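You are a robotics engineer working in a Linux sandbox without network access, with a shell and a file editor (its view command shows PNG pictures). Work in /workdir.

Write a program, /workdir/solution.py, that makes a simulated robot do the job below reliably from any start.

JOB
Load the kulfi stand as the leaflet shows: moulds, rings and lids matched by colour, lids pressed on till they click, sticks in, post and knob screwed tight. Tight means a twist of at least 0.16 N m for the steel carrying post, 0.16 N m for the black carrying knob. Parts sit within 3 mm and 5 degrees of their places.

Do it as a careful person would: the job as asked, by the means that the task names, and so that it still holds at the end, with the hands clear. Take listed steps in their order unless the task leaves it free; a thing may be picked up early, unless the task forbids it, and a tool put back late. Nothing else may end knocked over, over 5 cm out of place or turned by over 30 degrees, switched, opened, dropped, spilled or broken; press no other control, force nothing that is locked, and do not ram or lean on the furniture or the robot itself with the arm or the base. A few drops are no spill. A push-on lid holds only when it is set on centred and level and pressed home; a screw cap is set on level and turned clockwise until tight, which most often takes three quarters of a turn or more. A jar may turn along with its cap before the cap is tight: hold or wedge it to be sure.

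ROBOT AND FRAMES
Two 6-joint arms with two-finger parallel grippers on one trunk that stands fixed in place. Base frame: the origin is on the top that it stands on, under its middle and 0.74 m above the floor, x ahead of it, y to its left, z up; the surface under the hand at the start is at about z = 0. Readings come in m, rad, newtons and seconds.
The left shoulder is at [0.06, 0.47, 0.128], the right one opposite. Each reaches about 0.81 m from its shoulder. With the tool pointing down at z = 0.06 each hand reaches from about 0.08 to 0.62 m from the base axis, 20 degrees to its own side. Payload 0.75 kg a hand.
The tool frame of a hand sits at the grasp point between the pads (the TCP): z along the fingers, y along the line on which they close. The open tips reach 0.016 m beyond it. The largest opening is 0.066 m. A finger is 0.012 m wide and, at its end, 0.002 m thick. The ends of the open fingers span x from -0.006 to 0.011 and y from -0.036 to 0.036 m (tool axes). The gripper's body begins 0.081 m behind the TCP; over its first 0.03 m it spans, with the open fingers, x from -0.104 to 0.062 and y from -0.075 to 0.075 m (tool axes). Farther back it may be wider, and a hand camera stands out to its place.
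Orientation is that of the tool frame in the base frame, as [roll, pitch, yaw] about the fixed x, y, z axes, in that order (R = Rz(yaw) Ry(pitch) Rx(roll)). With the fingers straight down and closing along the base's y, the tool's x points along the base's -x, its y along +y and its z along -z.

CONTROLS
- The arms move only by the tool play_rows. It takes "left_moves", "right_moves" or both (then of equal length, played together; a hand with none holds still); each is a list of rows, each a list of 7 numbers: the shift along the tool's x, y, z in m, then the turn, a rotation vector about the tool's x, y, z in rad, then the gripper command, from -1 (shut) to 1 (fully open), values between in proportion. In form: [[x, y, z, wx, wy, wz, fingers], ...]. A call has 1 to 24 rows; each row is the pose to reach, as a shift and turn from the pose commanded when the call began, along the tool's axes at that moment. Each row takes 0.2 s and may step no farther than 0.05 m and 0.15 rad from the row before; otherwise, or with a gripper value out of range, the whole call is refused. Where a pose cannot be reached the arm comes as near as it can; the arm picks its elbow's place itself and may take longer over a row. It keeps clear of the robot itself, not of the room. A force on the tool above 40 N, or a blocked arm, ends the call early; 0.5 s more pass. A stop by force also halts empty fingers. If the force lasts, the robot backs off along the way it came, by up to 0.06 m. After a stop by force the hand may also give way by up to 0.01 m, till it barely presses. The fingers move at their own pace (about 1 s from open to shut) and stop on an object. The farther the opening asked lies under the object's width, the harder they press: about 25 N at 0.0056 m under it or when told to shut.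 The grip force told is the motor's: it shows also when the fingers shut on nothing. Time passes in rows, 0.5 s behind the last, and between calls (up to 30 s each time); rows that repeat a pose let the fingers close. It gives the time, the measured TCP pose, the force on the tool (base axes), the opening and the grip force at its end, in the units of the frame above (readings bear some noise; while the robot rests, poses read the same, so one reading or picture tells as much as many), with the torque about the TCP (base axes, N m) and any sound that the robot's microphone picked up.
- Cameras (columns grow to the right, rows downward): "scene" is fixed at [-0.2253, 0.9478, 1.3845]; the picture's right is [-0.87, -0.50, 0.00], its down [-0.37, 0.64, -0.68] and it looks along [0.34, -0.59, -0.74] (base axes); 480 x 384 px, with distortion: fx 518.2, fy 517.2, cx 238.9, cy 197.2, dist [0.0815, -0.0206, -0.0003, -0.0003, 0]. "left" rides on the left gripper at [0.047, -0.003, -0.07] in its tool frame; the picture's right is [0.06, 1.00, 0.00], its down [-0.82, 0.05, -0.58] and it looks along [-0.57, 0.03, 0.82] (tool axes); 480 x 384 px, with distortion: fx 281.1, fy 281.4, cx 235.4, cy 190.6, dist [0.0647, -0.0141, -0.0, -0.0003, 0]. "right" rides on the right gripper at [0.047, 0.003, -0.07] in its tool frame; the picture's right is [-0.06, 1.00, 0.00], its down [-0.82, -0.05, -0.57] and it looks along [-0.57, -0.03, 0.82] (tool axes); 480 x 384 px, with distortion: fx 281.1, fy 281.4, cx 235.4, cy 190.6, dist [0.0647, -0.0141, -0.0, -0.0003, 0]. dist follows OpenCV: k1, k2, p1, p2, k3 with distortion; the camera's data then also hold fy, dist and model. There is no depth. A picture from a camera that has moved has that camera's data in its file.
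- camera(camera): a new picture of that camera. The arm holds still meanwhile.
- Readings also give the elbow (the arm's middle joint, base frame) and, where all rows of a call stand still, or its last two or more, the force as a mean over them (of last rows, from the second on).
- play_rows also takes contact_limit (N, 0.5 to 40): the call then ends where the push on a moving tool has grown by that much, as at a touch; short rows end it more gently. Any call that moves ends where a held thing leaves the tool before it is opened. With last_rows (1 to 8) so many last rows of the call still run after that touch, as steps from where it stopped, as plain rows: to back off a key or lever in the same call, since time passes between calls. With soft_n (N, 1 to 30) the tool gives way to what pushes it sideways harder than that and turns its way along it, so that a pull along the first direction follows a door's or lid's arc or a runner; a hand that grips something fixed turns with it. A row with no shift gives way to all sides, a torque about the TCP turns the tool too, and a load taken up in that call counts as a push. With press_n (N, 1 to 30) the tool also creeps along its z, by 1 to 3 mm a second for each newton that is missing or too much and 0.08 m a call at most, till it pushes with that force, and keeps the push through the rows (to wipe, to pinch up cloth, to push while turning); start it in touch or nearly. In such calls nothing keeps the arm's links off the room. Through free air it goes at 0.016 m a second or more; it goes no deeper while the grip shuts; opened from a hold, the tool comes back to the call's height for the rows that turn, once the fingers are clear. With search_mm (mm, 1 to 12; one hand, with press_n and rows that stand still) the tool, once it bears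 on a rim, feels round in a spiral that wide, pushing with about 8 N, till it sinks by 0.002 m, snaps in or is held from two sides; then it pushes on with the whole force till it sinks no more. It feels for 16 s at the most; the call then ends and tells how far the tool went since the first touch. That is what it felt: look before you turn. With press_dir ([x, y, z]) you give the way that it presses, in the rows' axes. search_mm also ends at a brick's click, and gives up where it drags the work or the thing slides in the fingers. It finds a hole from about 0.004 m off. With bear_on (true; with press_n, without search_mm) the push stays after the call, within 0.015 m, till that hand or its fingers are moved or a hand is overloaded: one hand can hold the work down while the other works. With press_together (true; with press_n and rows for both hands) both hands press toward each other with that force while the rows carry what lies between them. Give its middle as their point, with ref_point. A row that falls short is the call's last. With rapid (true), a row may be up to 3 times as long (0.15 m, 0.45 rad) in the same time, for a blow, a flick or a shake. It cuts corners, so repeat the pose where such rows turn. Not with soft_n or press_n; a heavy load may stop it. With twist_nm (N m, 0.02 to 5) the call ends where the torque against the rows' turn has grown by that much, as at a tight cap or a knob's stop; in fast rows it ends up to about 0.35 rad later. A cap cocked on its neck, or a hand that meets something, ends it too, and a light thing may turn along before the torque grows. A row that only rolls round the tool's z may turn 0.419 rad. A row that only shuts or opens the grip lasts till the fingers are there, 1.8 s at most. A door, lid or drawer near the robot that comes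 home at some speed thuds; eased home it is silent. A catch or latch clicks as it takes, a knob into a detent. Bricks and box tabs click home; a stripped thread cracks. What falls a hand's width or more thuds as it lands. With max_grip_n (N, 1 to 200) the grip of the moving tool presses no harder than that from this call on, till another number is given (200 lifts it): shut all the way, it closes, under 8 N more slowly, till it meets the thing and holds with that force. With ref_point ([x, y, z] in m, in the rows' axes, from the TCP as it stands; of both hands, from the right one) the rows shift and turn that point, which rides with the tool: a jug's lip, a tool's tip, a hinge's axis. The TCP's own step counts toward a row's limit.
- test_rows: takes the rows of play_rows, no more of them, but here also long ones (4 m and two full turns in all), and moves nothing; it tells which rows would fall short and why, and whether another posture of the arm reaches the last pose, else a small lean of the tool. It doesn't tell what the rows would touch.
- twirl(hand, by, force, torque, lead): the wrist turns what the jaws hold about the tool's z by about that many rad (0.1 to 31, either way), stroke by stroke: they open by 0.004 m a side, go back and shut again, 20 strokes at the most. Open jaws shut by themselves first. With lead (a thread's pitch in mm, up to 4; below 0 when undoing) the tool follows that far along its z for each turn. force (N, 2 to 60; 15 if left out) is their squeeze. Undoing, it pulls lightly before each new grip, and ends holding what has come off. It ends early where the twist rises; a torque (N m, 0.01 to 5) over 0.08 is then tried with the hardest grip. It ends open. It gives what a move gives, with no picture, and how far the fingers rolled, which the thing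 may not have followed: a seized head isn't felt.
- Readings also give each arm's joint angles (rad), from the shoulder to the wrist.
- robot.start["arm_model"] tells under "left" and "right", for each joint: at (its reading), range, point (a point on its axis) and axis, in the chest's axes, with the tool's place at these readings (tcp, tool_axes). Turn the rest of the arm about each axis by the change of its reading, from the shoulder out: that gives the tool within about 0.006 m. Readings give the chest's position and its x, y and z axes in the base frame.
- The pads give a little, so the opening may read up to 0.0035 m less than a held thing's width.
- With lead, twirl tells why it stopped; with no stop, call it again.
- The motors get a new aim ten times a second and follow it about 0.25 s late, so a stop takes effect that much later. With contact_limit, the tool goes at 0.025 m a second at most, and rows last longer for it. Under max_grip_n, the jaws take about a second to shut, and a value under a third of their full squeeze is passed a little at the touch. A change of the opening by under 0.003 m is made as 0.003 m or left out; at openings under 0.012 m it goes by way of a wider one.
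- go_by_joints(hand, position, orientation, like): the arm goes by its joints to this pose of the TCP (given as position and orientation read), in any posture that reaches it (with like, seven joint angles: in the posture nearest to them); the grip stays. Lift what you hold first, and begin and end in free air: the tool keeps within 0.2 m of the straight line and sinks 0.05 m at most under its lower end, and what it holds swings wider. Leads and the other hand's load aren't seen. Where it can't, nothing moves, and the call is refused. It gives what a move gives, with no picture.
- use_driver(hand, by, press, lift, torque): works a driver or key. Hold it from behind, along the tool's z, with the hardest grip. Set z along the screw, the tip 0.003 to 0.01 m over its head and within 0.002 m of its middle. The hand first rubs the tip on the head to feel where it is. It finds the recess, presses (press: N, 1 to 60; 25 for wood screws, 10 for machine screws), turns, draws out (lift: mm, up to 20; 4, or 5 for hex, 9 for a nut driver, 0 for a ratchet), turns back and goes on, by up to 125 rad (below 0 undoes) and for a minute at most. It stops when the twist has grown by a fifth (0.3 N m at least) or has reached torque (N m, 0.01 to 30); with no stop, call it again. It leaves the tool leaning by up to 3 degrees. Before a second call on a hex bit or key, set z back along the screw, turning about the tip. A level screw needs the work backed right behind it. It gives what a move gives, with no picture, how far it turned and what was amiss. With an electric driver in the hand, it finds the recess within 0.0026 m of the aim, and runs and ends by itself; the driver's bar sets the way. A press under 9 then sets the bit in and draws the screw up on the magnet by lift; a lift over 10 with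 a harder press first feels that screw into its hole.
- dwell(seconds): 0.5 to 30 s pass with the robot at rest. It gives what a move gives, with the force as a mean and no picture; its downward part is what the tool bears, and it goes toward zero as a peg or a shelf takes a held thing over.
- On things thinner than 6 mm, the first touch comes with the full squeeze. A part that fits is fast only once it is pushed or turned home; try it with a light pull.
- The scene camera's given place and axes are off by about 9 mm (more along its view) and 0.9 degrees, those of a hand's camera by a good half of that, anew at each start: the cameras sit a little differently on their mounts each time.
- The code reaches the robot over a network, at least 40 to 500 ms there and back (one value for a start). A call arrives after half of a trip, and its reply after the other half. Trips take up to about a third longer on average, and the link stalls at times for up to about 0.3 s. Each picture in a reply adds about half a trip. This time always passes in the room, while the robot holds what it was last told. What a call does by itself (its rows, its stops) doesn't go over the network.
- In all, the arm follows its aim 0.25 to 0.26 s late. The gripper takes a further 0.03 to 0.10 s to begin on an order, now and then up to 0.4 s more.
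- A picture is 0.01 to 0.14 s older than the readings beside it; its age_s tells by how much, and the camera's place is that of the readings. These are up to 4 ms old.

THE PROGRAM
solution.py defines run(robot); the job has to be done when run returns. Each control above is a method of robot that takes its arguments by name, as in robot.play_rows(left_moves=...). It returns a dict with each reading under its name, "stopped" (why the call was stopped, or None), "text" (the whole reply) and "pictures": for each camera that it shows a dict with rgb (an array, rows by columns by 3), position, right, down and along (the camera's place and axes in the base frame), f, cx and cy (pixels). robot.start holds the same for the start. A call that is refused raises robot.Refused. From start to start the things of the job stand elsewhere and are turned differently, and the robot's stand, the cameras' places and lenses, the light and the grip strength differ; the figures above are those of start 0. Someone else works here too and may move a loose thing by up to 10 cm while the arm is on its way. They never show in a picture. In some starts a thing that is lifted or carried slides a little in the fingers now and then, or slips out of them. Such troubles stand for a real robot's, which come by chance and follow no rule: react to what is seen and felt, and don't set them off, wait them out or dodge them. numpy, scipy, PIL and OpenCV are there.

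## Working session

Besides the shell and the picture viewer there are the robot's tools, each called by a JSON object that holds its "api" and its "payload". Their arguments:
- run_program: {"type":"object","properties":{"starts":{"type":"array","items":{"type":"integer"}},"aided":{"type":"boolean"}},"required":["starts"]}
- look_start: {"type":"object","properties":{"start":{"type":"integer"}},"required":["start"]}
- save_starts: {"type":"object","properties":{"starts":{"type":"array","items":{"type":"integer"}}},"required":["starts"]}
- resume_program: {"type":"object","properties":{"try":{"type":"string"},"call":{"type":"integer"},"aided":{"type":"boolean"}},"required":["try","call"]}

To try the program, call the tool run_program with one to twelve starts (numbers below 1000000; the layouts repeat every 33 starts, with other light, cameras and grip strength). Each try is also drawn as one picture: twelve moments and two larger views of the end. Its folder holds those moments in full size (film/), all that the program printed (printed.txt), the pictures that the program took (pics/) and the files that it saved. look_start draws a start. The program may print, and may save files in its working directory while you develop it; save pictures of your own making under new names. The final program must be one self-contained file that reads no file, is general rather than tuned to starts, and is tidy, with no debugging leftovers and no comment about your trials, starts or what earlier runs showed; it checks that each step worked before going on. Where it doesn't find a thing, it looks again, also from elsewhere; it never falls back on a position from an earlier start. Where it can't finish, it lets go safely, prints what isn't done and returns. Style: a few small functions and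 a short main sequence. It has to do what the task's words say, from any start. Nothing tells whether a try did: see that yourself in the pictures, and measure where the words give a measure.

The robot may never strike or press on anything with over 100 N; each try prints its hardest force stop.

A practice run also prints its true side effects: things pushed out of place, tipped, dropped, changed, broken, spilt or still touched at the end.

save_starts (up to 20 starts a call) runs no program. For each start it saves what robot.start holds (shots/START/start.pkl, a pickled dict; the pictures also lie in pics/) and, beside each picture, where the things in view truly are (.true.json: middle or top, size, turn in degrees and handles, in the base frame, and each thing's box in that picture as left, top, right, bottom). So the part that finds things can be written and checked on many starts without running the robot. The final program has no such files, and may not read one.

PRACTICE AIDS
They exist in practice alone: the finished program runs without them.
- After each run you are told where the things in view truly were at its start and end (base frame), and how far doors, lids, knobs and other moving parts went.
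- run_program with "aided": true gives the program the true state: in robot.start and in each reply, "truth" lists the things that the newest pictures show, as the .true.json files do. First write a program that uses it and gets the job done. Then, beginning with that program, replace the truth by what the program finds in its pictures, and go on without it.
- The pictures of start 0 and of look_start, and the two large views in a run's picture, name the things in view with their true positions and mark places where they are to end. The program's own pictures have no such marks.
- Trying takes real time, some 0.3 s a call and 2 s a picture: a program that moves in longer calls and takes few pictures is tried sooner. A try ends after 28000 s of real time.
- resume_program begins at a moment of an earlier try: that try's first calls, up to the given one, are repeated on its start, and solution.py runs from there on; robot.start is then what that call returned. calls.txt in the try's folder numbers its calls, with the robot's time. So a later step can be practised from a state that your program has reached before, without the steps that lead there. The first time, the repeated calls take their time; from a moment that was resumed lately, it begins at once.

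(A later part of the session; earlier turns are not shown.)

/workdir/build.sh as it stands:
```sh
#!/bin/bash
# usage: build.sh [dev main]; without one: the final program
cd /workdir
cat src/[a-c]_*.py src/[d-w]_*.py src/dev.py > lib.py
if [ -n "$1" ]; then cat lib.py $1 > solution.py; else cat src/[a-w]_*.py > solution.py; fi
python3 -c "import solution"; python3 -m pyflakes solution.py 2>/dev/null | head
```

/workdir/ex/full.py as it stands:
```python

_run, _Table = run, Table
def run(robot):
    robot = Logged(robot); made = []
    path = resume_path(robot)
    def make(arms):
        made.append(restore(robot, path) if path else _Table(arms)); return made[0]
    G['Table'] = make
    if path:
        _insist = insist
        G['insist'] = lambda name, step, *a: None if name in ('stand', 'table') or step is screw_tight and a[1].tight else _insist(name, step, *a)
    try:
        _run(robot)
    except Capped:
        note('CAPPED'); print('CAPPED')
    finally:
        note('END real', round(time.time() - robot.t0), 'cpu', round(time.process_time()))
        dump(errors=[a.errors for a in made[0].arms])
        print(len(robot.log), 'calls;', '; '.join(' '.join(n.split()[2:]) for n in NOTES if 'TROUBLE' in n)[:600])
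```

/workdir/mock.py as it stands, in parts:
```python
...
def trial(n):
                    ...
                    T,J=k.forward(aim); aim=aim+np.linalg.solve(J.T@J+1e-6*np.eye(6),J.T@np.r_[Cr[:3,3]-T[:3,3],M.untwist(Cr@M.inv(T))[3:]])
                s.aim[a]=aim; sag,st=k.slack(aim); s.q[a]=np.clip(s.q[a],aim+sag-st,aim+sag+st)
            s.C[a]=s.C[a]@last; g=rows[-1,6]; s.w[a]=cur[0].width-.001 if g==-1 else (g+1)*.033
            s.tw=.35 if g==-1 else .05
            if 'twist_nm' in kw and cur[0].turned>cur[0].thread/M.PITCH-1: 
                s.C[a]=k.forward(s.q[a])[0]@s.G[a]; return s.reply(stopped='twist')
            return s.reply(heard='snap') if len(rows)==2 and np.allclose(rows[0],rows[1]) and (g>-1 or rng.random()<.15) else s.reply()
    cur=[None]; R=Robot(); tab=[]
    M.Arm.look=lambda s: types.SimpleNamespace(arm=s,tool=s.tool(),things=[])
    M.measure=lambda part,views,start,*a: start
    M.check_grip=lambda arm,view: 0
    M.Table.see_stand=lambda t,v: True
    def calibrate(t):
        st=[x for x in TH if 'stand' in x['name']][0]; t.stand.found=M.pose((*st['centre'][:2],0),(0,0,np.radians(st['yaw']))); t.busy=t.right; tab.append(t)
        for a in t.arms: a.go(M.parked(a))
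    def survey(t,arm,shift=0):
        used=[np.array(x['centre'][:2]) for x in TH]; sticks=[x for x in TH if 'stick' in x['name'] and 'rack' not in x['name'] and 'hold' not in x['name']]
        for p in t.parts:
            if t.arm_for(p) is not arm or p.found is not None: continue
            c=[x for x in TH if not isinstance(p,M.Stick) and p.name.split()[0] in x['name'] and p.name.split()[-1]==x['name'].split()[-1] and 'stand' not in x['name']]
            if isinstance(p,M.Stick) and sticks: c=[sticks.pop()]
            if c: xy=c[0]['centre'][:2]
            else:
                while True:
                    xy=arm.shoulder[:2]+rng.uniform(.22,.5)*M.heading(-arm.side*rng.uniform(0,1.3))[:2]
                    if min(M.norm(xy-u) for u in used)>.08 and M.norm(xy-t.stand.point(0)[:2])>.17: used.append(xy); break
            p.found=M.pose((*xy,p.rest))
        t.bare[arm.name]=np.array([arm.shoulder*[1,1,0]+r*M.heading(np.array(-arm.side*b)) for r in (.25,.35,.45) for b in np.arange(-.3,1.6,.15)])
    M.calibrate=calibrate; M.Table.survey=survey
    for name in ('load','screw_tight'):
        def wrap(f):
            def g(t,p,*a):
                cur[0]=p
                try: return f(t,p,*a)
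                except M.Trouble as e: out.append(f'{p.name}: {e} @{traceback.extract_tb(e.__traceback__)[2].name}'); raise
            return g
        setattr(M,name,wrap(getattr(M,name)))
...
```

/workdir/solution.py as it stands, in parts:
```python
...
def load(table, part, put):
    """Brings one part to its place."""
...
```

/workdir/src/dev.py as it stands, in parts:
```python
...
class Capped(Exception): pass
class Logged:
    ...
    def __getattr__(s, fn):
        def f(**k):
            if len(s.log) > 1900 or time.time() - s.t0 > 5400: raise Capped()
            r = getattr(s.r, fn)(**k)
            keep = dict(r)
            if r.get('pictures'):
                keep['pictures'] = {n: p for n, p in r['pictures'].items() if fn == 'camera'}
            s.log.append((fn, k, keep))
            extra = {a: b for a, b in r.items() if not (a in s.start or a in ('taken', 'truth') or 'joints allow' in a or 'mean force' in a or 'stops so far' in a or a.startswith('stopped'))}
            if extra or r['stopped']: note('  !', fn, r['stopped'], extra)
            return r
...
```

```bash
cd /workdir; sed -i 's/s.t0 > 5400/s.t0 > 6500/' src/dev.py; ./build.sh ex/full.py; mkdir -p /tmp/w; cat > t4.py <<'E'
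import pickle,os,sys
sys.path.insert(0,'/workdir')
import solution as S
s,log,extra=pickle.load(open('/workdir/runs/026_start71/log.pkl','rb')); os.chdir('/tmp/w')
class R:
    start=s; i=0
    class Refused(Exception): pass
    def play_rows(r,**k):
        while log[r.i][0]!='play_rows': 
            if log[r.i-1][0]=='play_rows': return log[r.i-1][2]
            r.i+=1
        r.i+=1; return log[r.i-1][2]
    def camera(r,**k):
        while log[r.i][0]!='camera': r.i+=1
        r.i+=1
        if r.i>106: raise S.Capped()
        return log[r.i-1][2]
S.run(R())
E
time python3 t4.py; cut -c1-200 /tmp/w/notes.txt | tr -s ' '
sed -e "s#^src=.*#src=open('/workdir/solution.py').read(); import os#" -e "s#M.Arm.look=#M.Logged.me=None; M.dump=lambda **k: print(*M.NOTES[-60:],sep=chr(10)); M.checkpoint=lambda *a:0; M.Arm.look=#" -e "s#M.Table.see_stand#M._Table.see_stand#; s#M.Table.survey#M._Table.survey#" mock.py > mock2.py; python3 mock2.py 9 | cut -c1-150 | tail -32
```

```text
CAPPED
105 calls; 
 21 calib [0.3306 0.0334] [1.8 3.1 5. 3. 2.2 1.8 2. 2.5 4. 1.9 1.2] [ -0. 1.7 3.7 -56.8 -32.7 -71.1 -2.1 -1.5 12.1 5. 5.9 2.7]
 42 calib [0.3161 0.0246] [1.8 2.8 4.9 3. 2.2 1.8 2.1 2.6 4. 2. 1.3 1.8 8.5 1.5 1.3 1.2 0.6 1.6 1.3 2.7 0.9 0.6] [-25.2 0.8 -4.7 28.4 68.5 10.1 1.1 -1.9 11.5 -3.9 0.8 3.1]
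 62 survey scores red lid [0.94, 0.21]
 62 survey scores yellow lid [0.41, 0.24, 0.21]
 62 survey scores green lid [0.94, 0.36, 0.11]
 62 survey scores blue lid [0.92, 0.28, 0.18]
 62 survey scores orange lid [0.88, 0.11]
 62 survey scores purple lid [0.64, 0.21, 0.14]
 62 survey scores red mould's stick [0.76, 0.75, 0.75, 0.75, 0.74, 0.7, 0.07, 0.06]
 62 survey right [('red', [0.322, -0.205]), ('yel', [0.094, -0.232]), ('gre', [0.148, -0.085]), ('blu', [0.343, -0.334]), ('ora', [0.37, -0.127]), ('pur', [0.142, -0.19]), ('red', [0.442, -0.124]), (
 83 survey scores red mould [0.34]
 83 survey scores yellow mould [0.42, 0.08]
 83 survey scores green mould [0.5]
 83 survey scores blue mould [0.41]
 83 survey scores orange mould [0.53]
 83 survey scores purple mould [0.54]
 83 survey scores post [0.82, 0.18, 0.15]
 83 survey scores knob [0.93, 0.28, 0.27]
 83 survey left [('red', [0.382, 0.202]), ('yel', [0.139, 0.214]), ('gre', [0.457, 0.196]), ('blu', [0.214, 0.25]), ('ora', [0.388, 0.283]), ('pur', [0.463, 0.277]), ('pos', [0.571, 0.376]), ('kno', 
 83 CHECKPOINT Mould
 83 ===== yellow mould clock None real 17 cpu 18
 85 measure yellow mould 95 0.75 [-0.1 -4.5 -4. 0. -0. -0. ] [ 0.1389 0.2095 -0.001 ]
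 85 plan yellow mould 0.029 lean 0.2 turn -0.0
 87 measure yellow mould 107 0.64 [ 0.1 -0.3 0.8 -0. 0. -0. ] [ 0.139 0.2092 -0.0003]
 89 settle take [ 0.5 -1. 0. ]
 90 grip 0.0403 33.5
 93 in hand yellow mould 8 66 0.71 [-0.5 -0.1 1.2 3. 3.1 -0. ] w 0.0403
 93 stand True 1 57 0.97 [ -0.7 1.8 0. -0. -0. -17.7] [0.318 0.0251 0. ] yaw -1.635
 96 in hand yellow mould 8 60 0.81 [-0.1 0.1 0.3 0.6 -3. 0. ] w 0.0403
 96 stand True 1 98 0.9 [ 0.4 -1. 0.1 0. -0.1 13.6] [0.3169 0.0248 0.0001] yaw -1.622
 97 settle bring [-0.5 0.1 0. ] 11.8
 99 sink [ 0.2 0.9 -0.8] z 8.8 [-4.9 6. 2.3]
 100 stand True 7 55 0.82 [ 5.2 -0.1 0. 0. 0. -9. ] [0.313 0.0256 0. ] yaw -1.631
 100 release [0.2 0.9 0.2] vs nominal [4.4 0.5 0.3]
 104 measure yellow mould 0 0.0 [0. 0. 0. 0. 0. 0.] [ 0.374 -0.0122 0.0085]
 105 CAPPED
 105 END real 22 cpu 22
 534 grip 0.0325 0.0
 537 stroke False 25.979
 539 settle grip_in_place [0.2 0.5 0.8]
 541 grip 0.0325 0.0
 544 stroke False 27.9773
 546 settle grip_in_place [0.2 0.5 0.8]
 548 grip 0.0325 0.0
 551 stroke False 29.9757
 553 settle grip_in_place [0.2 0.5 0.8]
 555 grip 0.0325 0.0
 558 stroke False 31.9741
 560 settle grip_in_place [0.2 0.5 0.8]
 562 grip 0.0325 0.0
 565 stroke False 33.9725
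 567 settle grip_in_place [0.2 0.5 0.8]
 569 grip 0.0325 0.0
 572 stroke False 35.9709
 574 settle grip_in_place [0.2 0.5 0.8]
 576 grip 0.0325 0.0
 579 stroke False 37.9692
 581 settle grip_in_place [0.2 0.5 0.8]
 583 grip 0.0325 0.0
 584   ! play_rows twist {}
 586 stroke True 39.9676
 590   twist 0.0494
 591 settle grip_in_place [ 0.4 -0.   0.8]
 593 grip 0.0325 0.0
 596   twist 0.346
 598 tighten 0.2965
 602 END real 30 cpu 31
602 calls; 
9 602 calls 3921 rows 30s [0.05, 0.6, 0.15, 0.7] ['relay yellow lid [ 0.1  -0.26]']
real	0m22.480s
user	0m21.776s
sys	0m0.624s
```

{"api": "run_program", "payload": {"starts": [115,108,111,116,129,114,120,123,127,130,102,121]}}

```text
start 115: the program ran to its end; ended at 2018 s after 1118 calls; force stops 0; side effects: none; picture: runs/027_start115/film.png
truly, at the start (base frame, m): kulfi stand middle [0.409, -0.032, 0.034], turned 75.0 degrees; red kulfi mould middle [0.37, 0.145, 0.054], turned -90.0 degrees; kulfi stick middle [0.459, -0.25, 0.051], turned -88.0 degrees; yellow kulfi mould middle [0.182, 0.268, 0.048], turned -55.0 degrees; kulfi stick middle [0.462, -0.305, 0.051], turned -88.0 degrees; green kulfi mould middle [0.445, 0.145, 0.054], turned -90.0 degrees; kulfi stick middle [0.464, -0.36, 0.051], turned -88.0 degrees; blue kulfi mould middle [0.153, 0.066, 0.048], turned 179.0 degrees; kulfi stick middle [0.519, -0.248, 0.051], turned -88.0 degrees; orange kulfi mould middle [0.334, 0.278, 0.048], turned 41.0 degrees; kulfi stick middle [0.522, -0.303, 0.051], turned -88.0 degrees; purple kulfi mould middle [0.445, 0.225, 0.054], turned -90.0 degrees; kulfi stick middle [0.524, -0.358, 0.051], turned -88.0 degrees; red mould lid middle [0.343, -0.293, 0.007], turned 117.0 degrees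; yellow mould lid middle [0.209, -0.349, 0.007], turned -154.0 degrees; green mould lid middle [0.207, -0.068, 0.007], turned 147.0 degrees
truly, at the end (base frame, m): kulfi stand middle [0.408, -0.034, 0.034], turned 74.0 degrees; red kulfi mould middle [0.427, 0.031, 0.056], turned -94.0 degrees; kulfi stick middle [0.456, -0.084, 0.101], turned -75.0 degrees; yellow kulfi mould middle [0.362, 0.015, 0.056], turned -74.0 degrees; kulfi stick middle [0.362, 0.015, 0.101], turned -38.0 degrees; green kulfi mould middle [0.342, -0.051, 0.056], turned -110.0 degrees; kulfi stick middle [0.427, 0.031, 0.101], turned -40.0 degrees; blue kulfi mould middle [0.389, -0.1, 0.056], turned -147.0 degrees; kulfi stick middle [0.389, -0.1, 0.101], turned -78.0 degrees; orange kulfi mould middle [0.456, -0.083, 0.056], turned 4.0 degrees; kulfi stick middle [0.342, -0.052, 0.101], turned -49.0 degrees; purple kulfi mould middle [0.474, -0.018, 0.056], turned -109.0 degrees; kulfi stick middle [0.474, -0.018, 0.101], turned -55.0 degrees; red mould lid middle [0.427, 0.031, 0.101], turned 120.0 degrees; yellow mould lid middle [0.362, 0.015, 0.101], turned -134.0 degrees; green mould lid middle [0.342, -0.051, 0.101], turned 134.0 degrees
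1118 calls; the stand is nowhere to be seen; the stand is nowhere to be seen; the stand is nowhere to be seen; the stand is nowhere to be seen

start 108: the program ran to its end; ended at 1899 s after 1084 calls; force stops 0; side effects: none; picture: runs/027_start108/film.png
truly, at the start (base frame, m): kulfi stand middle [0.419, 0.05, 0.034], turned -95.0 degrees; red kulfi mould middle [0.387, 0.24, 0.054], turned -92.0 degrees; kulfi stick middle [0.454, -0.137, 0.051], turned -93.0 degrees; yellow kulfi mould middle [0.11, 0.227, 0.048], turned 5.0 degrees; kulfi stick middle [0.45, -0.191, 0.051], turned -93.0 degrees; green kulfi mould middle [0.462, 0.237, 0.054], turned -92.0 degrees; kulfi stick middle [0.448, -0.246, 0.051], turned -93.0 degrees; blue kulfi mould middle [0.212, 0.13, 0.048], turned 26.0 degrees; kulfi stick middle [0.513, -0.14, 0.051], turned -93.0 degrees; orange kulfi mould middle [0.39, 0.32, 0.054], turned -92.0 degrees; kulfi stick middle [0.51, -0.195, 0.051], turned -93.0 degrees; purple kulfi mould middle [0.465, 0.317, 0.054], turned -92.0 degrees; kulfi stick middle [0.507, -0.25, 0.051], turned -93.0 degrees; red mould lid middle [0.277, -0.202, 0.007], turned -129.0 degrees; yellow mould lid middle [0.097, -0.259, 0.007], turned 93.0 degrees; green mould lid middle [0.231, -0.022, 0.007], turned 167.0 degrees
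truly, at the end (base frame, m): kulfi stand middle [0.416, 0.052, 0.034], turned -96.0 degrees; red kulfi mould middle [0.409, -0.016, 0.056], turned -80.0 degrees; kulfi stick middle [0.471, 0.011, 0.101], turned -87.0 degrees; kulfi stick middle [0.361, 0.092, 0.101], turned -74.0 degrees; green kulfi mould middle [0.479, 0.079, 0.056], turned -93.0 degrees; kulfi stick middle [0.409, -0.016, 0.101], turned -76.0 degrees; orange kulfi mould middle [0.361, 0.092, 0.056], turned -105.0 degrees; kulfi stick middle [0.354, 0.024, 0.101], turned -66.0 degrees; purple kulfi mould middle [0.354, 0.024, 0.056], turned -129.0 degrees; kulfi stick middle [0.479, 0.08, 0.101], turned -85.0 degrees; red mould lid middle [0.409, -0.016, 0.101], turned -131.0 degrees; yellow mould lid middle [0.472, 0.012, 0.101], turned 60.0 degrees; green mould lid middle [0.479, 0.079, 0.101], turned 159.0 degrees; blue mould lid middle [0.424, 0.119, 0.101], turned -146.0 degrees; orange mould lid middle [0.361, 0.092, 0.101], turned -129.0 degrees; purple mould lid middle [0.354, 0.024, 0.101], turned -34.0 degrees
1084 calls; it did not go in; it did not go in; it did not go in; it did not go in; it did not go in; it did not go in

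start 111: the program ran to its end; ended at 683 s after 391 calls; force stops 23, the hardest at 51 N; side effects: none; picture: runs/027_start111/film.png
truly, at the start (base frame, m): kulfi stand middle [0.32, 0.1, 0.034], turned -90.0 degrees; red kulfi mould middle [0.31, 0.239, 0.048], turned 63.0 degrees; kulfi stick middle [0.439, -0.106, 0.051], turned -112.0 degrees; yellow kulfi mould middle [0.074, 0.319, 0.048], turned -15.0 degrees; kulfi stick middle [0.419, -0.156, 0.051], turned -112.0 degrees; green kulfi mould middle [0.422, 0.244, 0.048], turned -105.0 degrees; kulfi stick middle [0.398, -0.207, 0.051], turned -112.0 degrees; blue kulfi mould middle [0.065, 0.191, 0.048], turned -160.0 degrees; kulfi stick middle [0.495, -0.128, 0.051], turned -112.0 degrees; orange kulfi mould middle [0.345, 0.382, 0.054], turned -93.0 degrees; kulfi stick middle [0.474, -0.179, 0.051], turned -112.0 degrees; purple kulfi mould middle [0.42, 0.377, 0.054], turned -93.0 degrees; kulfi stick middle [0.453, -0.23, 0.051], turned -112.0 degrees; red mould lid middle [0.302, -0.163, 0.007], turned -105.0 degrees; yellow mould lid middle [0.096, -0.294, 0.007], turned 18.0 degrees; green mould lid middle [0.12, 0.062, 0.007], turned 158.0 degrees
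truly, at the end (base frame, m): kulfi stand middle [0.319, 0.101, 0.034], turned -91.0 degrees; red kulfi mould middle [0.318, 0.033, 0.056], turned 46.0 degrees; kulfi stick middle [0.439, -0.106, 0.051], turned -112.0 degrees; yellow kulfi mould middle [0.378, 0.067, 0.056], turned 19.0 degrees; kulfi stick middle [0.419, -0.156, 0.051], turned -112.0 degrees; green kulfi mould middle [0.378, 0.135, 0.056], turned -120.0 degrees; kulfi stick middle [0.398, -0.207, 0.051], turned -112.0 degrees; blue kulfi mould middle [0.319, 0.169, 0.056], turned -122.0 degrees; kulfi stick middle [0.495, -0.128, 0.051], turned -112.0 degrees; orange kulfi mould middle [0.26, 0.136, 0.056], turned -136.0 degrees; kulfi stick middle [0.474, -0.179, 0.051], turned -112.0 degrees; purple kulfi mould middle [0.261, 0.068, 0.056], turned 157.0 degrees; kulfi stick middle [0.453, -0.23, 0.051], turned -112.0 degrees; red mould lid middle [0.302, -0.163, 0.007], turned -105.0 degrees; yellow mould lid middle [0.096, -0.294, 0.007], turned 18.0 degrees; green mould lid middle [0.12, 0.062, 0.007], turned 158.0 degrees
Giving up (green lid: the right hand met something or lost its load).
Not in place: red lid, yellow lid, green lid, orange lid, purple lid, red mould's stick, yellow mould's stick, green mould's stick, blue mould's stick, orange mould's stick, purple mould's stick, post, knob
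Not tight: post, knob
391 calls; it did not go in; it did not go in; it did not go in; the right hand met something or lost its load; the right hand met something or lost its load; the right hand met something or lost its load; the right hand met something or lost its load; the right hand met something or lost its load; the right hand met something or lost its load

start 116: the program ran to its end; ended at 1751 s after 1053 calls; force stops 0; side effects: none; picture: runs/027_start116/film.png
truly, at the start (base frame, m): kulfi stand middle [0.403, 0.035, 0.034], turned -89.0 degrees; red kulfi mould middle [0.398, 0.167, 0.048], turned 97.0 degrees; kulfi stick middle [0.48, -0.115, 0.051], turned -91.0 degrees; yellow kulfi mould middle [0.14, 0.344, 0.048], turned 95.0 degrees; kulfi stick middle [0.48, -0.17, 0.051], turned -91.0 degrees; green kulfi mould middle [0.464, 0.23, 0.054], turned -84.0 degrees; kulfi stick middle [0.479, -0.225, 0.051], turned -91.0 degrees; blue kulfi mould middle [0.315, 0.215, 0.054], turned -84.0 degrees; kulfi stick middle [0.54, -0.115, 0.051], turned -91.0 degrees; orange kulfi mould middle [0.382, 0.302, 0.054], turned -84.0 degrees; kulfi stick middle [0.54, -0.17, 0.051], turned -91.0 degrees; purple kulfi mould middle [0.456, 0.31, 0.054], turned -84.0 degrees; kulfi stick middle [0.539, -0.225, 0.051], turned -91.0 degrees; red mould lid middle [0.357, -0.24, 0.007], turned -81.0 degrees; yellow mould lid middle [0.282, -0.388, 0.007], turned -151.0 degrees; green mould lid middle [0.179, -0.067, 0.007], turned -113.0 degrees
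truly, at the end (base frame, m): kulfi stand middle [0.403, 0.034, 0.034], turned -89.0 degrees; red kulfi mould middle [0.405, -0.034, 0.056], turned 86.0 degrees; kulfi stick middle [0.344, 0.068, 0.101], turned -66.0 degrees; yellow kulfi mould middle [0.462, 0.001, 0.056], turned 36.0 degrees; kulfi stick middle [0.462, 0.001, 0.101], turned -82.0 degrees; green kulfi mould middle [0.461, 0.07, 0.056], turned -82.0 degrees; kulfi stick middle [0.461, 0.07, 0.101], turned -92.0 degrees; kulfi stick middle [0.345, 0.0, 0.101], turned -66.0 degrees; orange kulfi mould middle [0.343, 0.068, 0.056], turned -111.0 degrees; kulfi stick middle [0.405, -0.034, 0.101], turned -72.0 degrees; purple kulfi mould middle [0.345, 0.0, 0.056], turned -120.0 degrees; kulfi stick middle [0.402, 0.103, 0.101], turned -64.0 degrees; red mould lid middle [0.405, -0.034, 0.101], turned -101.0 degrees; yellow mould lid middle [0.462, 0.001, 0.101], turned -154.0 degrees; green mould lid middle [0.461, 0.07, 0.101], turned -133.0 degrees; blue mould lid middle [0.402, 0.103, 0.101], turned 35.0 degrees
1053 calls; it did not go in; the fingers missed it; it did not go in

start 129: the program ran to its end; ended at 1469 s after 792 calls; force stops 0; side effects: none; picture: runs/027_start129/film.png
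truly, at the start (base frame, m): kulfi stand middle [0.385, -0.04, 0.034], turned -109.0 degrees; red kulfi mould middle [0.391, 0.143, 0.054], turned -90.0 degrees; kulfi stick middle [0.46, -0.269, 0.051], turned -101.0 degrees; yellow kulfi mould middle [0.204, 0.246, 0.048], turned 147.0 degrees; kulfi stick middle [0.449, -0.323, 0.051], turned -101.0 degrees; green kulfi mould middle [0.466, 0.142, 0.054], turned -90.0 degrees; kulfi stick middle [0.439, -0.377, 0.051], turned -101.0 degrees; blue kulfi mould middle [0.203, 0.137, 0.048], turned 132.0 degrees; kulfi stick middle [0.519, -0.28, 0.051], turned -101.0 degrees; orange kulfi mould middle [0.341, 0.303, 0.048], turned 43.0 degrees; kulfi stick middle [0.508, -0.334, 0.051], turned -101.0 degrees; purple kulfi mould middle [0.467, 0.222, 0.054], turned -90.0 degrees; kulfi stick middle [0.498, -0.388, 0.051], turned -101.0 degrees; red mould lid middle [0.354, -0.341, 0.007], turned -77.0 degrees; yellow mould lid middle [0.17, -0.369, 0.007], turned -105.0 degrees; green mould lid middle [0.149, -0.138, 0.007], turned -64.0 degrees
truly, at the end (base frame, m): kulfi stand middle [0.379, -0.041, 0.034], turned -107.0 degrees; red kulfi mould middle [0.359, -0.105, 0.056], turned -89.0 degrees; kulfi stick middle [0.333, 0.009, 0.101], turned -76.0 degrees; yellow kulfi mould middle [0.425, -0.091, 0.056], turned 151.0 degrees; kulfi stick middle [0.445, -0.026, 0.101], turned -74.0 degrees; green kulfi mould middle [0.445, -0.026, 0.056], turned -84.0 degrees; kulfi stick middle [0.4, 0.024, 0.101], turned -66.0 degrees; blue kulfi mould middle [0.4, 0.024, 0.056], turned 148.0 degrees; kulfi stick middle [0.359, -0.105, 0.101], turned -71.0 degrees; orange kulfi mould middle [0.334, 0.009, 0.056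], turned 16.0 degrees; kulfi stick middle [0.313, -0.056, 0.101], turned -71.0 degrees; purple kulfi mould middle [0.313, -0.056, 0.056], turned -121.0 degrees; kulfi stick middle [0.425, -0.091, 0.101], turned -30.0 degrees; red mould lid middle [0.359, -0.105, 0.101], turned -49.0 degrees; yellow mould lid middle [0.425, -0.091, 0.101], turned -102.0 degrees; green mould lid middle [0.445, -0.026, 0.101], turned -54.0 degrees
792 calls; it did not go in; it did not go in

start 114: the program ran to its end; ended at 1151 s after 745 calls; force stops 0; side effects: none; picture: runs/027_start114/film.png
truly, at the start (base frame, m): kulfi stand middle [0.382, -0.068, 0.034], turned -92.0 degrees; red kulfi mould middle [0.451, 0.082, 0.048], turned 52.0 degrees; kulfi stick middle [0.457, -0.277, 0.051], turned -71.0 degrees; yellow kulfi mould middle [0.352, 0.262, 0.048], turned 160.0 degrees; kulfi stick middle [0.474, -0.329, 0.051], turned -71.0 degrees; green kulfi mould middle [0.526, 0.14, 0.054], turned -87.0 degrees; kulfi stick middle [0.492, -0.382, 0.051], turned -71.0 degrees; blue kulfi mould middle [0.184, 0.164, 0.048], turned -122.0 degrees; kulfi stick middle [0.514, -0.258, 0.051], turned -71.0 degrees; orange kulfi mould middle [0.447, 0.215, 0.054], turned -87.0 degrees; kulfi stick middle [0.531, -0.31, 0.051], turned -71.0 degrees; purple kulfi mould middle [0.522, 0.219, 0.054], turned -87.0 degrees; kulfi stick middle [0.549, -0.362, 0.051], turned -71.0 degrees; red mould lid middle [0.367, -0.293, 0.007], turned 39.0 degrees; yellow mould lid middle [0.115, -0.291, 0.007], turned 18.0 degrees; green mould lid middle [0.187, -0.179, 0.007], turned -148.0 degrees
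truly, at the end (base frame, m): kulfi stand middle [0.382, -0.067, 0.034], turned -92.0 degrees; red kulfi mould middle [0.38, -0.136, 0.056], turned 33.0 degrees; kulfi stick middle [0.325, -0.032, 0.101], turned -42.0 degrees; yellow kulfi mould middle [0.44, -0.103, 0.056], turned 123.0 degrees; kulfi stick middle [0.322, -0.099, 0.101], turned -35.0 degrees; green kulfi mould middle [0.443, -0.035, 0.056], turned -88.0 degrees; kulfi stick middle [0.443, -0.035, 0.101], turned -41.0 degrees; blue kulfi mould middle [0.384, 0.001, 0.056], turned -108.0 degrees; kulfi stick middle [0.384, 0.001, 0.101], turned -42.0 degrees; orange kulfi mould middle [0.325, -0.032, 0.056], turned -116.0 degrees; kulfi stick middle [0.38, -0.136, 0.101], turned -45.0 degrees; purple kulfi mould middle [0.323, -0.1, 0.056], turned -125.0 degrees; kulfi stick middle [0.441, -0.104, 0.101], turned -39.0 degrees; red mould lid middle [0.38, -0.136, 0.101], turned 20.0 degrees; yellow mould lid middle [0.44, -0.103, 0.101], turned -12.0 degrees; green mould lid middle [0.443, -0.035, 0.101], turned -167.0 degrees
Giving up (post: the fingers missed it).
Not in place: knob
Not tight: post, knob
745 calls; it did not go in; it did not go in; it did not go in; it did not go in; the fingers missed it; it did not go in; it did not go in; the fingers missed it; the fingers missed it; the fingers missed it; the fingers missed it; the fingers missed it; the fingers missed it

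start 120: the program ran to its end; ended at 1629 s after 973 calls; force stops 0; side effects: none; picture: runs/027_start120/film.png
truly, at the start (base frame, m): kulfi stand middle [0.365, -0.015, 0.034], turned -89.0 degrees; red kulfi mould middle [0.334, 0.185, 0.054], turned -85.0 degrees; kulfi stick middle [0.442, -0.175, 0.051], turned -92.0 degrees; yellow kulfi mould middle [0.07, 0.203, 0.048], turned -179.0 degrees; kulfi stick middle [0.44, -0.23, 0.051], turned -92.0 degrees; green kulfi mould middle [0.408, 0.191, 0.054], turned -85.0 degrees; kulfi stick middle [0.438, -0.285, 0.051], turned -92.0 degrees; blue kulfi mould middle [0.247, 0.126, 0.048], turned -168.0 degrees; kulfi stick middle [0.502, -0.178, 0.051], turned -92.0 degrees; orange kulfi mould middle [0.329, 0.349, 0.048], turned -137.0 degrees; kulfi stick middle [0.5, -0.233, 0.051], turned -92.0 degrees; purple kulfi mould middle [0.402, 0.271, 0.054], turned -85.0 degrees; kulfi stick middle [0.498, -0.288, 0.051], turned -92.0 degrees; red mould lid middle [0.292, -0.237, 0.007], turned -78.0 degrees; yellow mould lid middle [0.14, -0.281, 0.007], turned -154.0 degrees; green mould lid middle [0.103, -0.082, 0.007], turned -40.0 degrees
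truly, at the end (base frame, m): kulfi stand middle [0.365, -0.015, 0.034], turned -89.0 degrees; red kulfi mould middle [0.366, -0.084, 0.056], turned -96.0 degrees; kulfi stick middle [0.425, -0.048, 0.101], turned -74.0 degrees; yellow kulfi mould middle [0.425, -0.048, 0.056], turned -147.0 degrees; kulfi stick middle [0.364, 0.053, 0.101], turned -64.0 degrees; green kulfi mould middle [0.423, 0.02, 0.056], turned -97.0 degrees; kulfi stick middle [0.424, 0.02, 0.101], turned -68.0 degrees; blue kulfi mould middle [0.363, 0.053, 0.056], turned -160.0 degrees; kulfi stick middle [0.306, -0.051, 0.101], turned -67.0 degrees; orange kulfi mould middle [0.305, 0.018, 0.056], turned -173.0 degrees; kulfi stick middle [0.366, -0.084, 0.101], turned -75.0 degrees; purple kulfi mould middle [0.307, -0.051, 0.056], turned -121.0 degrees; kulfi stick middle [0.306, 0.018, 0.101], turned -51.0 degrees; red mould lid middle [0.366, -0.084, 0.101], turned -106.0 degrees; yellow mould lid middle [0.425, -0.048, 0.101], turned -171.0 degrees; green mould lid middle [0.423, 0.02, 0.101], turned -105.0 degrees
973 calls;

start 123: the program ran to its end; ended at 1259 s after 749 calls; force stops 0; side effects: none; picture: runs/027_start123/film.png
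truly, at the start (base frame, m): kulfi stand middle [0.235, -0.067, 0.034], turned -94.0 degrees; red kulfi mould middle [0.27, 0.145, 0.054], turned -90.0 degrees; kulfi stick middle [0.363, -0.231, 0.051], turned -103.0 degrees; yellow kulfi mould middle [-0.003, 0.154, 0.048], turned -11.0 degrees; kulfi stick middle [0.351, -0.284, 0.051], turned -103.0 degrees; green kulfi mould middle [0.45, 0.053, 0.048], turned 129.0 degrees; kulfi stick middle [0.339, -0.338, 0.051], turned -103.0 degrees; blue kulfi mould middle [0.117, 0.141, 0.048], turned 102.0 degrees; kulfi stick middle [0.422, -0.244, 0.051], turned -103.0 degrees; orange kulfi mould middle [0.357, 0.326, 0.048], turned -80.0 degrees; kulfi stick middle [0.41, -0.297, 0.051], turned -103.0 degrees; purple kulfi mould middle [0.345, 0.225, 0.054], turned -90.0 degrees; kulfi stick middle [0.398, -0.351, 0.051], turned -103.0 degrees; red mould lid middle [0.242, -0.312, 0.007], turned -94.0 degrees; yellow mould lid middle [0.215, -0.418, 0.007], turned -176.0 degrees; green mould lid middle [0.038, -0.16, 0.007], turned 109.0 degrees
truly, at the end (base frame, m): kulfi stand middle [0.236, -0.069, 0.034], turned -95.0 degrees; red kulfi mould middle [0.23, -0.137, 0.056], turned -109.0 degrees; kulfi stick middle [0.296, -0.04, 0.101], turned -84.0 degrees; yellow kulfi mould middle [0.291, -0.108, 0.056], turned 4.0 degrees; kulfi stick middle [0.23, -0.137, 0.101], turned -73.0 degrees; green kulfi mould middle [0.297, -0.04, 0.056], turned 112.0 degrees; kulfi stick middle [0.181, -0.028, 0.101], turned -51.0 degrees; blue kulfi mould middle [0.242, -0.001, 0.056], turned 93.0 degrees; kulfi stick middle [0.175, -0.098, 0.101], turned -64.0 degrees; orange kulfi mould middle [0.18, -0.029, 0.056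], turned -130.0 degrees; kulfi stick middle [0.291, -0.108, 0.101], turned -69.0 degrees; purple kulfi mould middle [0.175, -0.097, 0.056], turned -127.0 degrees; kulfi stick middle [0.242, -0.001, 0.101], turned -56.0 degrees; red mould lid middle [0.23, -0.137, 0.101], turned -124.0 degrees; yellow mould lid middle [0.291, -0.108, 0.101], turned -138.0 degrees; green mould lid middle [0.297, -0.04, 0.101], turned 111.0 degrees
Giving up (knob: the left arm cannot reach over there).
Not in place: knob
Not tight: knob
749 calls; the stand has been moved; the stand has been moved; the stand has been moved; the stand has been moved; the stand has been moved; the fingers missed it; the left arm cannot reach over there; the left arm cannot reach over there; the left arm cannot reach over there; the left arm cannot reach over there; the left arm cannot reach over there

start 127: the program ran to its end; ended at 1402 s after 780 calls; force stops 0; side effects: none; picture: runs/027_start127/film.png
truly, at the start (base frame, m): kulfi stand middle [0.382, 0.054, 0.034], turned -78.0 degrees; red kulfi mould middle [0.37, 0.245, 0.054], turned -90.0 degrees; kulfi stick middle [0.463, -0.115, 0.051], turned -98.0 degrees; yellow kulfi mould middle [0.165, 0.358, 0.048], turned 67.0 degrees; kulfi stick middle [0.455, -0.169, 0.051], turned -98.0 degrees; green kulfi mould middle [0.445, 0.245, 0.054], turned -90.0 degrees; kulfi stick middle [0.447, -0.223, 0.051], turned -98.0 degrees; blue kulfi mould middle [0.179, 0.262, 0.048], turned 143.0 degrees; kulfi stick middle [0.522, -0.123, 0.051], turned -98.0 degrees; orange kulfi mould middle [0.292, 0.382, 0.048], turned -100.0 degrees; kulfi stick middle [0.514, -0.178, 0.051], turned -98.0 degrees; purple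 kulfi mould middle [0.445, 0.325, 0.054], turned -90.0 degrees; kulfi stick middle [0.506, -0.232, 0.051], turned -98.0 degrees; red mould lid middle [0.353, -0.245, 0.007], turned 173.0 degrees; yellow mould lid middle [0.218, -0.314, 0.007], turned -175.0 degrees; green mould lid middle [0.165, -0.014, 0.007], turned -72.0 degrees
truly, at the end (base frame, m): kulfi stand middle [0.381, 0.054, 0.034], turned -78.0 degrees; red kulfi mould middle [0.395, -0.012, 0.056], turned -111.0 degrees; kulfi stick middle [0.316, 0.075, 0.101], turned -84.0 degrees; yellow kulfi mould middle [0.445, 0.033, 0.056], turned -57.0 degrees; kulfi stick middle [0.445, 0.033, 0.101], turned -85.0 degrees; green kulfi mould middle [0.432, 0.1, 0.056], turned -104.0 degrees; kulfi stick middle [0.432, 0.099, 0.101], turned -90.0 degrees; blue kulfi mould middle [0.367, 0.121, 0.056], turned 154.0 degrees; kulfi stick middle [0.33, 0.008, 0.101], turned -76.0 degrees; orange kulfi mould middle [0.317, 0.076, 0.056], turned -135.0 degrees; kulfi stick middle [0.395, -0.012, 0.101], turned -71.0 degrees; purple kulfi mould middle [0.331, 0.008, 0.056], turned -129.0 degrees; kulfi stick middle [0.367, 0.12, 0.101], turned -59.0 degrees; red mould lid middle [0.395, -0.012, 0.101], turned -172.0 degrees; yellow mould lid middle [0.445, 0.033, 0.101], turned 106.0 degrees; green mould lid middle [0.432, 0.1, 0.101], turned -92.0 degrees
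780 calls; it did not go in; it did not go in

start 130: the program ran to its end; ended at 1355 s after 799 calls; force stops 0; side effects: none; picture: runs/027_start130/film.png
truly, at the start (base frame, m): kulfi stand middle [0.315, 0.019, 0.034], turned -81.0 degrees; red kulfi mould middle [0.377, 0.197, 0.054], turned -87.0 degrees; kulfi stick middle [0.389, -0.227, 0.051], turned -74.0 degrees; yellow kulfi mould middle [0.16, 0.342, 0.048], turned -140.0 degrees; kulfi stick middle [0.404, -0.279, 0.051], turned -74.0 degrees; green kulfi mould middle [0.452, 0.201, 0.054], turned -87.0 degrees; kulfi stick middle [0.42, -0.332, 0.051], turned -74.0 degrees; blue kulfi mould middle [0.08, 0.064, 0.048], turned -170.0 degrees; kulfi stick middle [0.446, -0.21, 0.051], turned -74.0 degrees; orange kulfi mould middle [0.313, 0.327, 0.048], turned 23.0 degrees; kulfi stick middle [0.462, -0.262, 0.051], turned -74.0 degrees; purple kulfi mould middle [0.448, 0.281, 0.054], turned -87.0 degrees; kulfi stick middle [0.478, -0.315, 0.051], turned -74.0 degrees; red mould lid middle [0.257, -0.254, 0.007], turned -169.0 degrees; yellow mould lid middle [0.176, -0.341, 0.007], turned -1.0 degrees; green mould lid middle [0.153, -0.017, 0.007], turned -120.0 degrees
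truly, at the end (base frame, m): kulfi stand middle [0.31, 0.02, 0.034], turned -83.0 degrees; red kulfi mould middle [0.318, -0.047, 0.056], turned -112.0 degrees; kulfi stick middle [0.303, 0.088, 0.101], turned -30.0 degrees; yellow kulfi mould middle [0.374, -0.007, 0.056], turned -179.0 degrees; kulfi stick middle [0.248, 0.047, 0.101], turned -38.0 degrees; green kulfi mould middle [0.365, 0.061, 0.056], turned -108.0 degrees; kulfi stick middle [0.365, 0.061, 0.101], turned -40.0 degrees; blue kulfi mould middle [0.302, 0.088, 0.056], turned -124.0 degrees; kulfi stick middle [0.373, -0.007, 0.101], turned -34.0 degrees; orange kulfi mould middle [0.248, 0.047, 0.056], turned -17.0 degrees; kulfi stick middle [0.255, -0.021, 0.101], turned -38.0 degrees; purple kulfi mould middle [0.255, -0.021, 0.056], turned -132.0 degrees; kulfi stick middle [0.318, -0.047, 0.101], turned -43.0 degrees; red mould lid middle [0.318, -0.047, 0.101], turned 163.0 degrees; yellow mould lid middle [0.374, -0.007, 0.101], turned 4.0 degrees; green mould lid middle [0.365, 0.061, 0.101], turned -124.0 degrees
799 calls;

start 102: the program ran to its end; ended at 1395 s after 871 calls; force stops 0; side effects: none; picture: runs/027_start102/film.png
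truly, at the start (base frame, m): kulfi stand middle [0.361, 0.05, 0.034], turned -90.0 degrees; red kulfi mould middle [0.356, 0.192, 0.048], turned 151.0 degrees; kulfi stick middle [0.421, -0.137, 0.051], turned -68.0 degrees; yellow kulfi mould middle [0.141, 0.213, 0.048], turned -40.0 degrees; kulfi stick middle [0.442, -0.188, 0.051], turned -68.0 degrees; green kulfi mould middle [0.445, 0.245, 0.054], turned -90.0 degrees; kulfi stick middle [0.462, -0.239, 0.051], turned -68.0 degrees; blue kulfi mould middle [0.278, 0.191, 0.048], turned 69.0 degrees; kulfi stick middle [0.477, -0.115, 0.051], turned -68.0 degrees; orange kulfi mould middle [0.254, 0.413, 0.048], turned -150.0 degrees; kulfi stick middle [0.497, -0.166, 0.051], turned -68.0 degrees; purple kulfi mould middle [0.445, 0.325, 0.054], turned -90.0 degrees; kulfi stick middle [0.518, -0.217, 0.051], turned -68.0 degrees; red mould lid middle [0.346, -0.216, 0.007], turned -85.0 degrees; yellow mould lid middle [0.202, -0.29, 0.007], turned 64.0 degrees; green mould lid middle [0.269, -0.098, 0.007], turned 24.0 degrees
truly, at the end (base frame, m): kulfi stand middle [0.359, 0.053, 0.034], turned -90.0 degrees; red kulfi mould middle [0.359, -0.014, 0.056], turned 136.0 degrees; kulfi stick middle [0.418, 0.019, 0.101], turned -48.0 degrees; yellow kulfi mould middle [0.418, 0.019, 0.056], turned -16.0 degrees; kulfi stick middle [0.36, 0.121, 0.101], turned -58.0 degrees; green kulfi mould middle [0.419, 0.088, 0.056], turned -95.0 degrees; kulfi stick middle [0.419, 0.089, 0.101], turned -60.0 degrees; blue kulfi mould middle [0.36, 0.122, 0.056], turned 71.0 degrees; kulfi stick middle [0.301, 0.087, 0.101], turned -44.0 degrees; orange kulfi mould middle [0.301, 0.087, 0.056], turned 171.0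 degrees; kulfi stick middle [0.359, -0.014, 0.101], turned -44.0 degrees; purple kulfi mould middle [0.3, 0.02, 0.056], turned -134.0 degrees; kulfi stick middle [0.3, 0.019, 0.101], turned -37.0 degrees; red mould lid middle [0.359, -0.014, 0.101], turned -69.0 degrees; yellow mould lid middle [0.418, 0.019, 0.101], turned -19.0 degrees; green mould lid middle [0.419, 0.088, 0.101], turned 33.0 degrees
871 calls; it has been moved; it did not go in; it did not go in; it does not sit in its place

start 121: the program ran to its end; ended at 1354 s after 810 calls; force stops 0; side effects: none; picture: runs/027_start121/film.png
truly, at the start (base frame, m): kulfi stand middle [0.317, -0.047, 0.034], turned 17.0 degrees; red kulfi mould middle [0.395, 0.133, 0.054], turned -88.0 degrees; kulfi stick middle [0.49, -0.229, 0.051], turned -99.0 degrees; yellow kulfi mould middle [0.317, 0.21, 0.054], turned -88.0 degrees; kulfi stick middle [0.482, -0.284, 0.051], turned -99.0 degrees; green kulfi mould middle [0.47, 0.136, 0.054], turned -88.0 degrees; kulfi stick middle [0.474, -0.338, 0.051], turned -99.0 degrees; blue kulfi mould middle [0.082, 0.097, 0.048], turned -25.0 degrees; kulfi stick middle [0.55, -0.238, 0.051], turned -99.0 degrees; orange kulfi mould middle [0.346, 0.3, 0.048], turned 71.0 degrees; kulfi stick middle [0.542, -0.293, 0.051], turned -99.0 degrees; kulfi stick middle [0.533, -0.347, 0.051], turned -99.0 degrees; red mould lid middle [0.366, -0.307, 0.007], turned -98.0 degrees; yellow mould lid middle [0.164, -0.342, 0.007], turned 89.0 degrees; green mould lid middle [0.231, -0.223, 0.007], turned -95.0 degrees; blue mould lid middle [0.334, -0.431, 0.007], turned 67.0 degrees
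truly, at the end (base frame, m): kulfi stand middle [0.317, -0.048, 0.034], turned 17.0 degrees; red kulfi mould middle [0.382, -0.027, 0.056], turned -96.0 degrees; kulfi stick middle [0.367, -0.093, 0.101], turned -71.0 degrees; yellow kulfi mould middle [0.332, 0.019, 0.056], turned -100.0 degrees; kulfi stick middle [0.267, -0.002, 0.101], turned -58.0 degrees; green kulfi mould middle [0.267, -0.002, 0.056], turned -115.0 degrees; kulfi stick middle [0.382, -0.027, 0.101], turned -60.0 degrees; blue kulfi mould middle [0.251, -0.069, 0.056], turned 26.0 degrees; kulfi stick middle [0.301, -0.115, 0.101], turned -69.0 degrees; orange kulfi mould middle [0.301, -0.114, 0.056], turned 51.0 degrees; kulfi stick middle [0.251, -0.069, 0.101], turned -69.0 degrees; purple kulfi mould middle [0.366, -0.094, 0.056], turned -120.0 degrees; red mould lid middle [0.382, -0.027, 0.101], turned -38.0 degrees; yellow mould lid middle [0.332, 0.019, 0.101], turned 151.0 degrees; green mould lid middle [0.267, -0.002, 0.101], turned -74.0 degrees; blue mould lid middle [0.251, -0.069, 0.101], turned 123.0 degrees
810 calls; the stand is nowhere to be seen; it did not go in; it did not go in
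```

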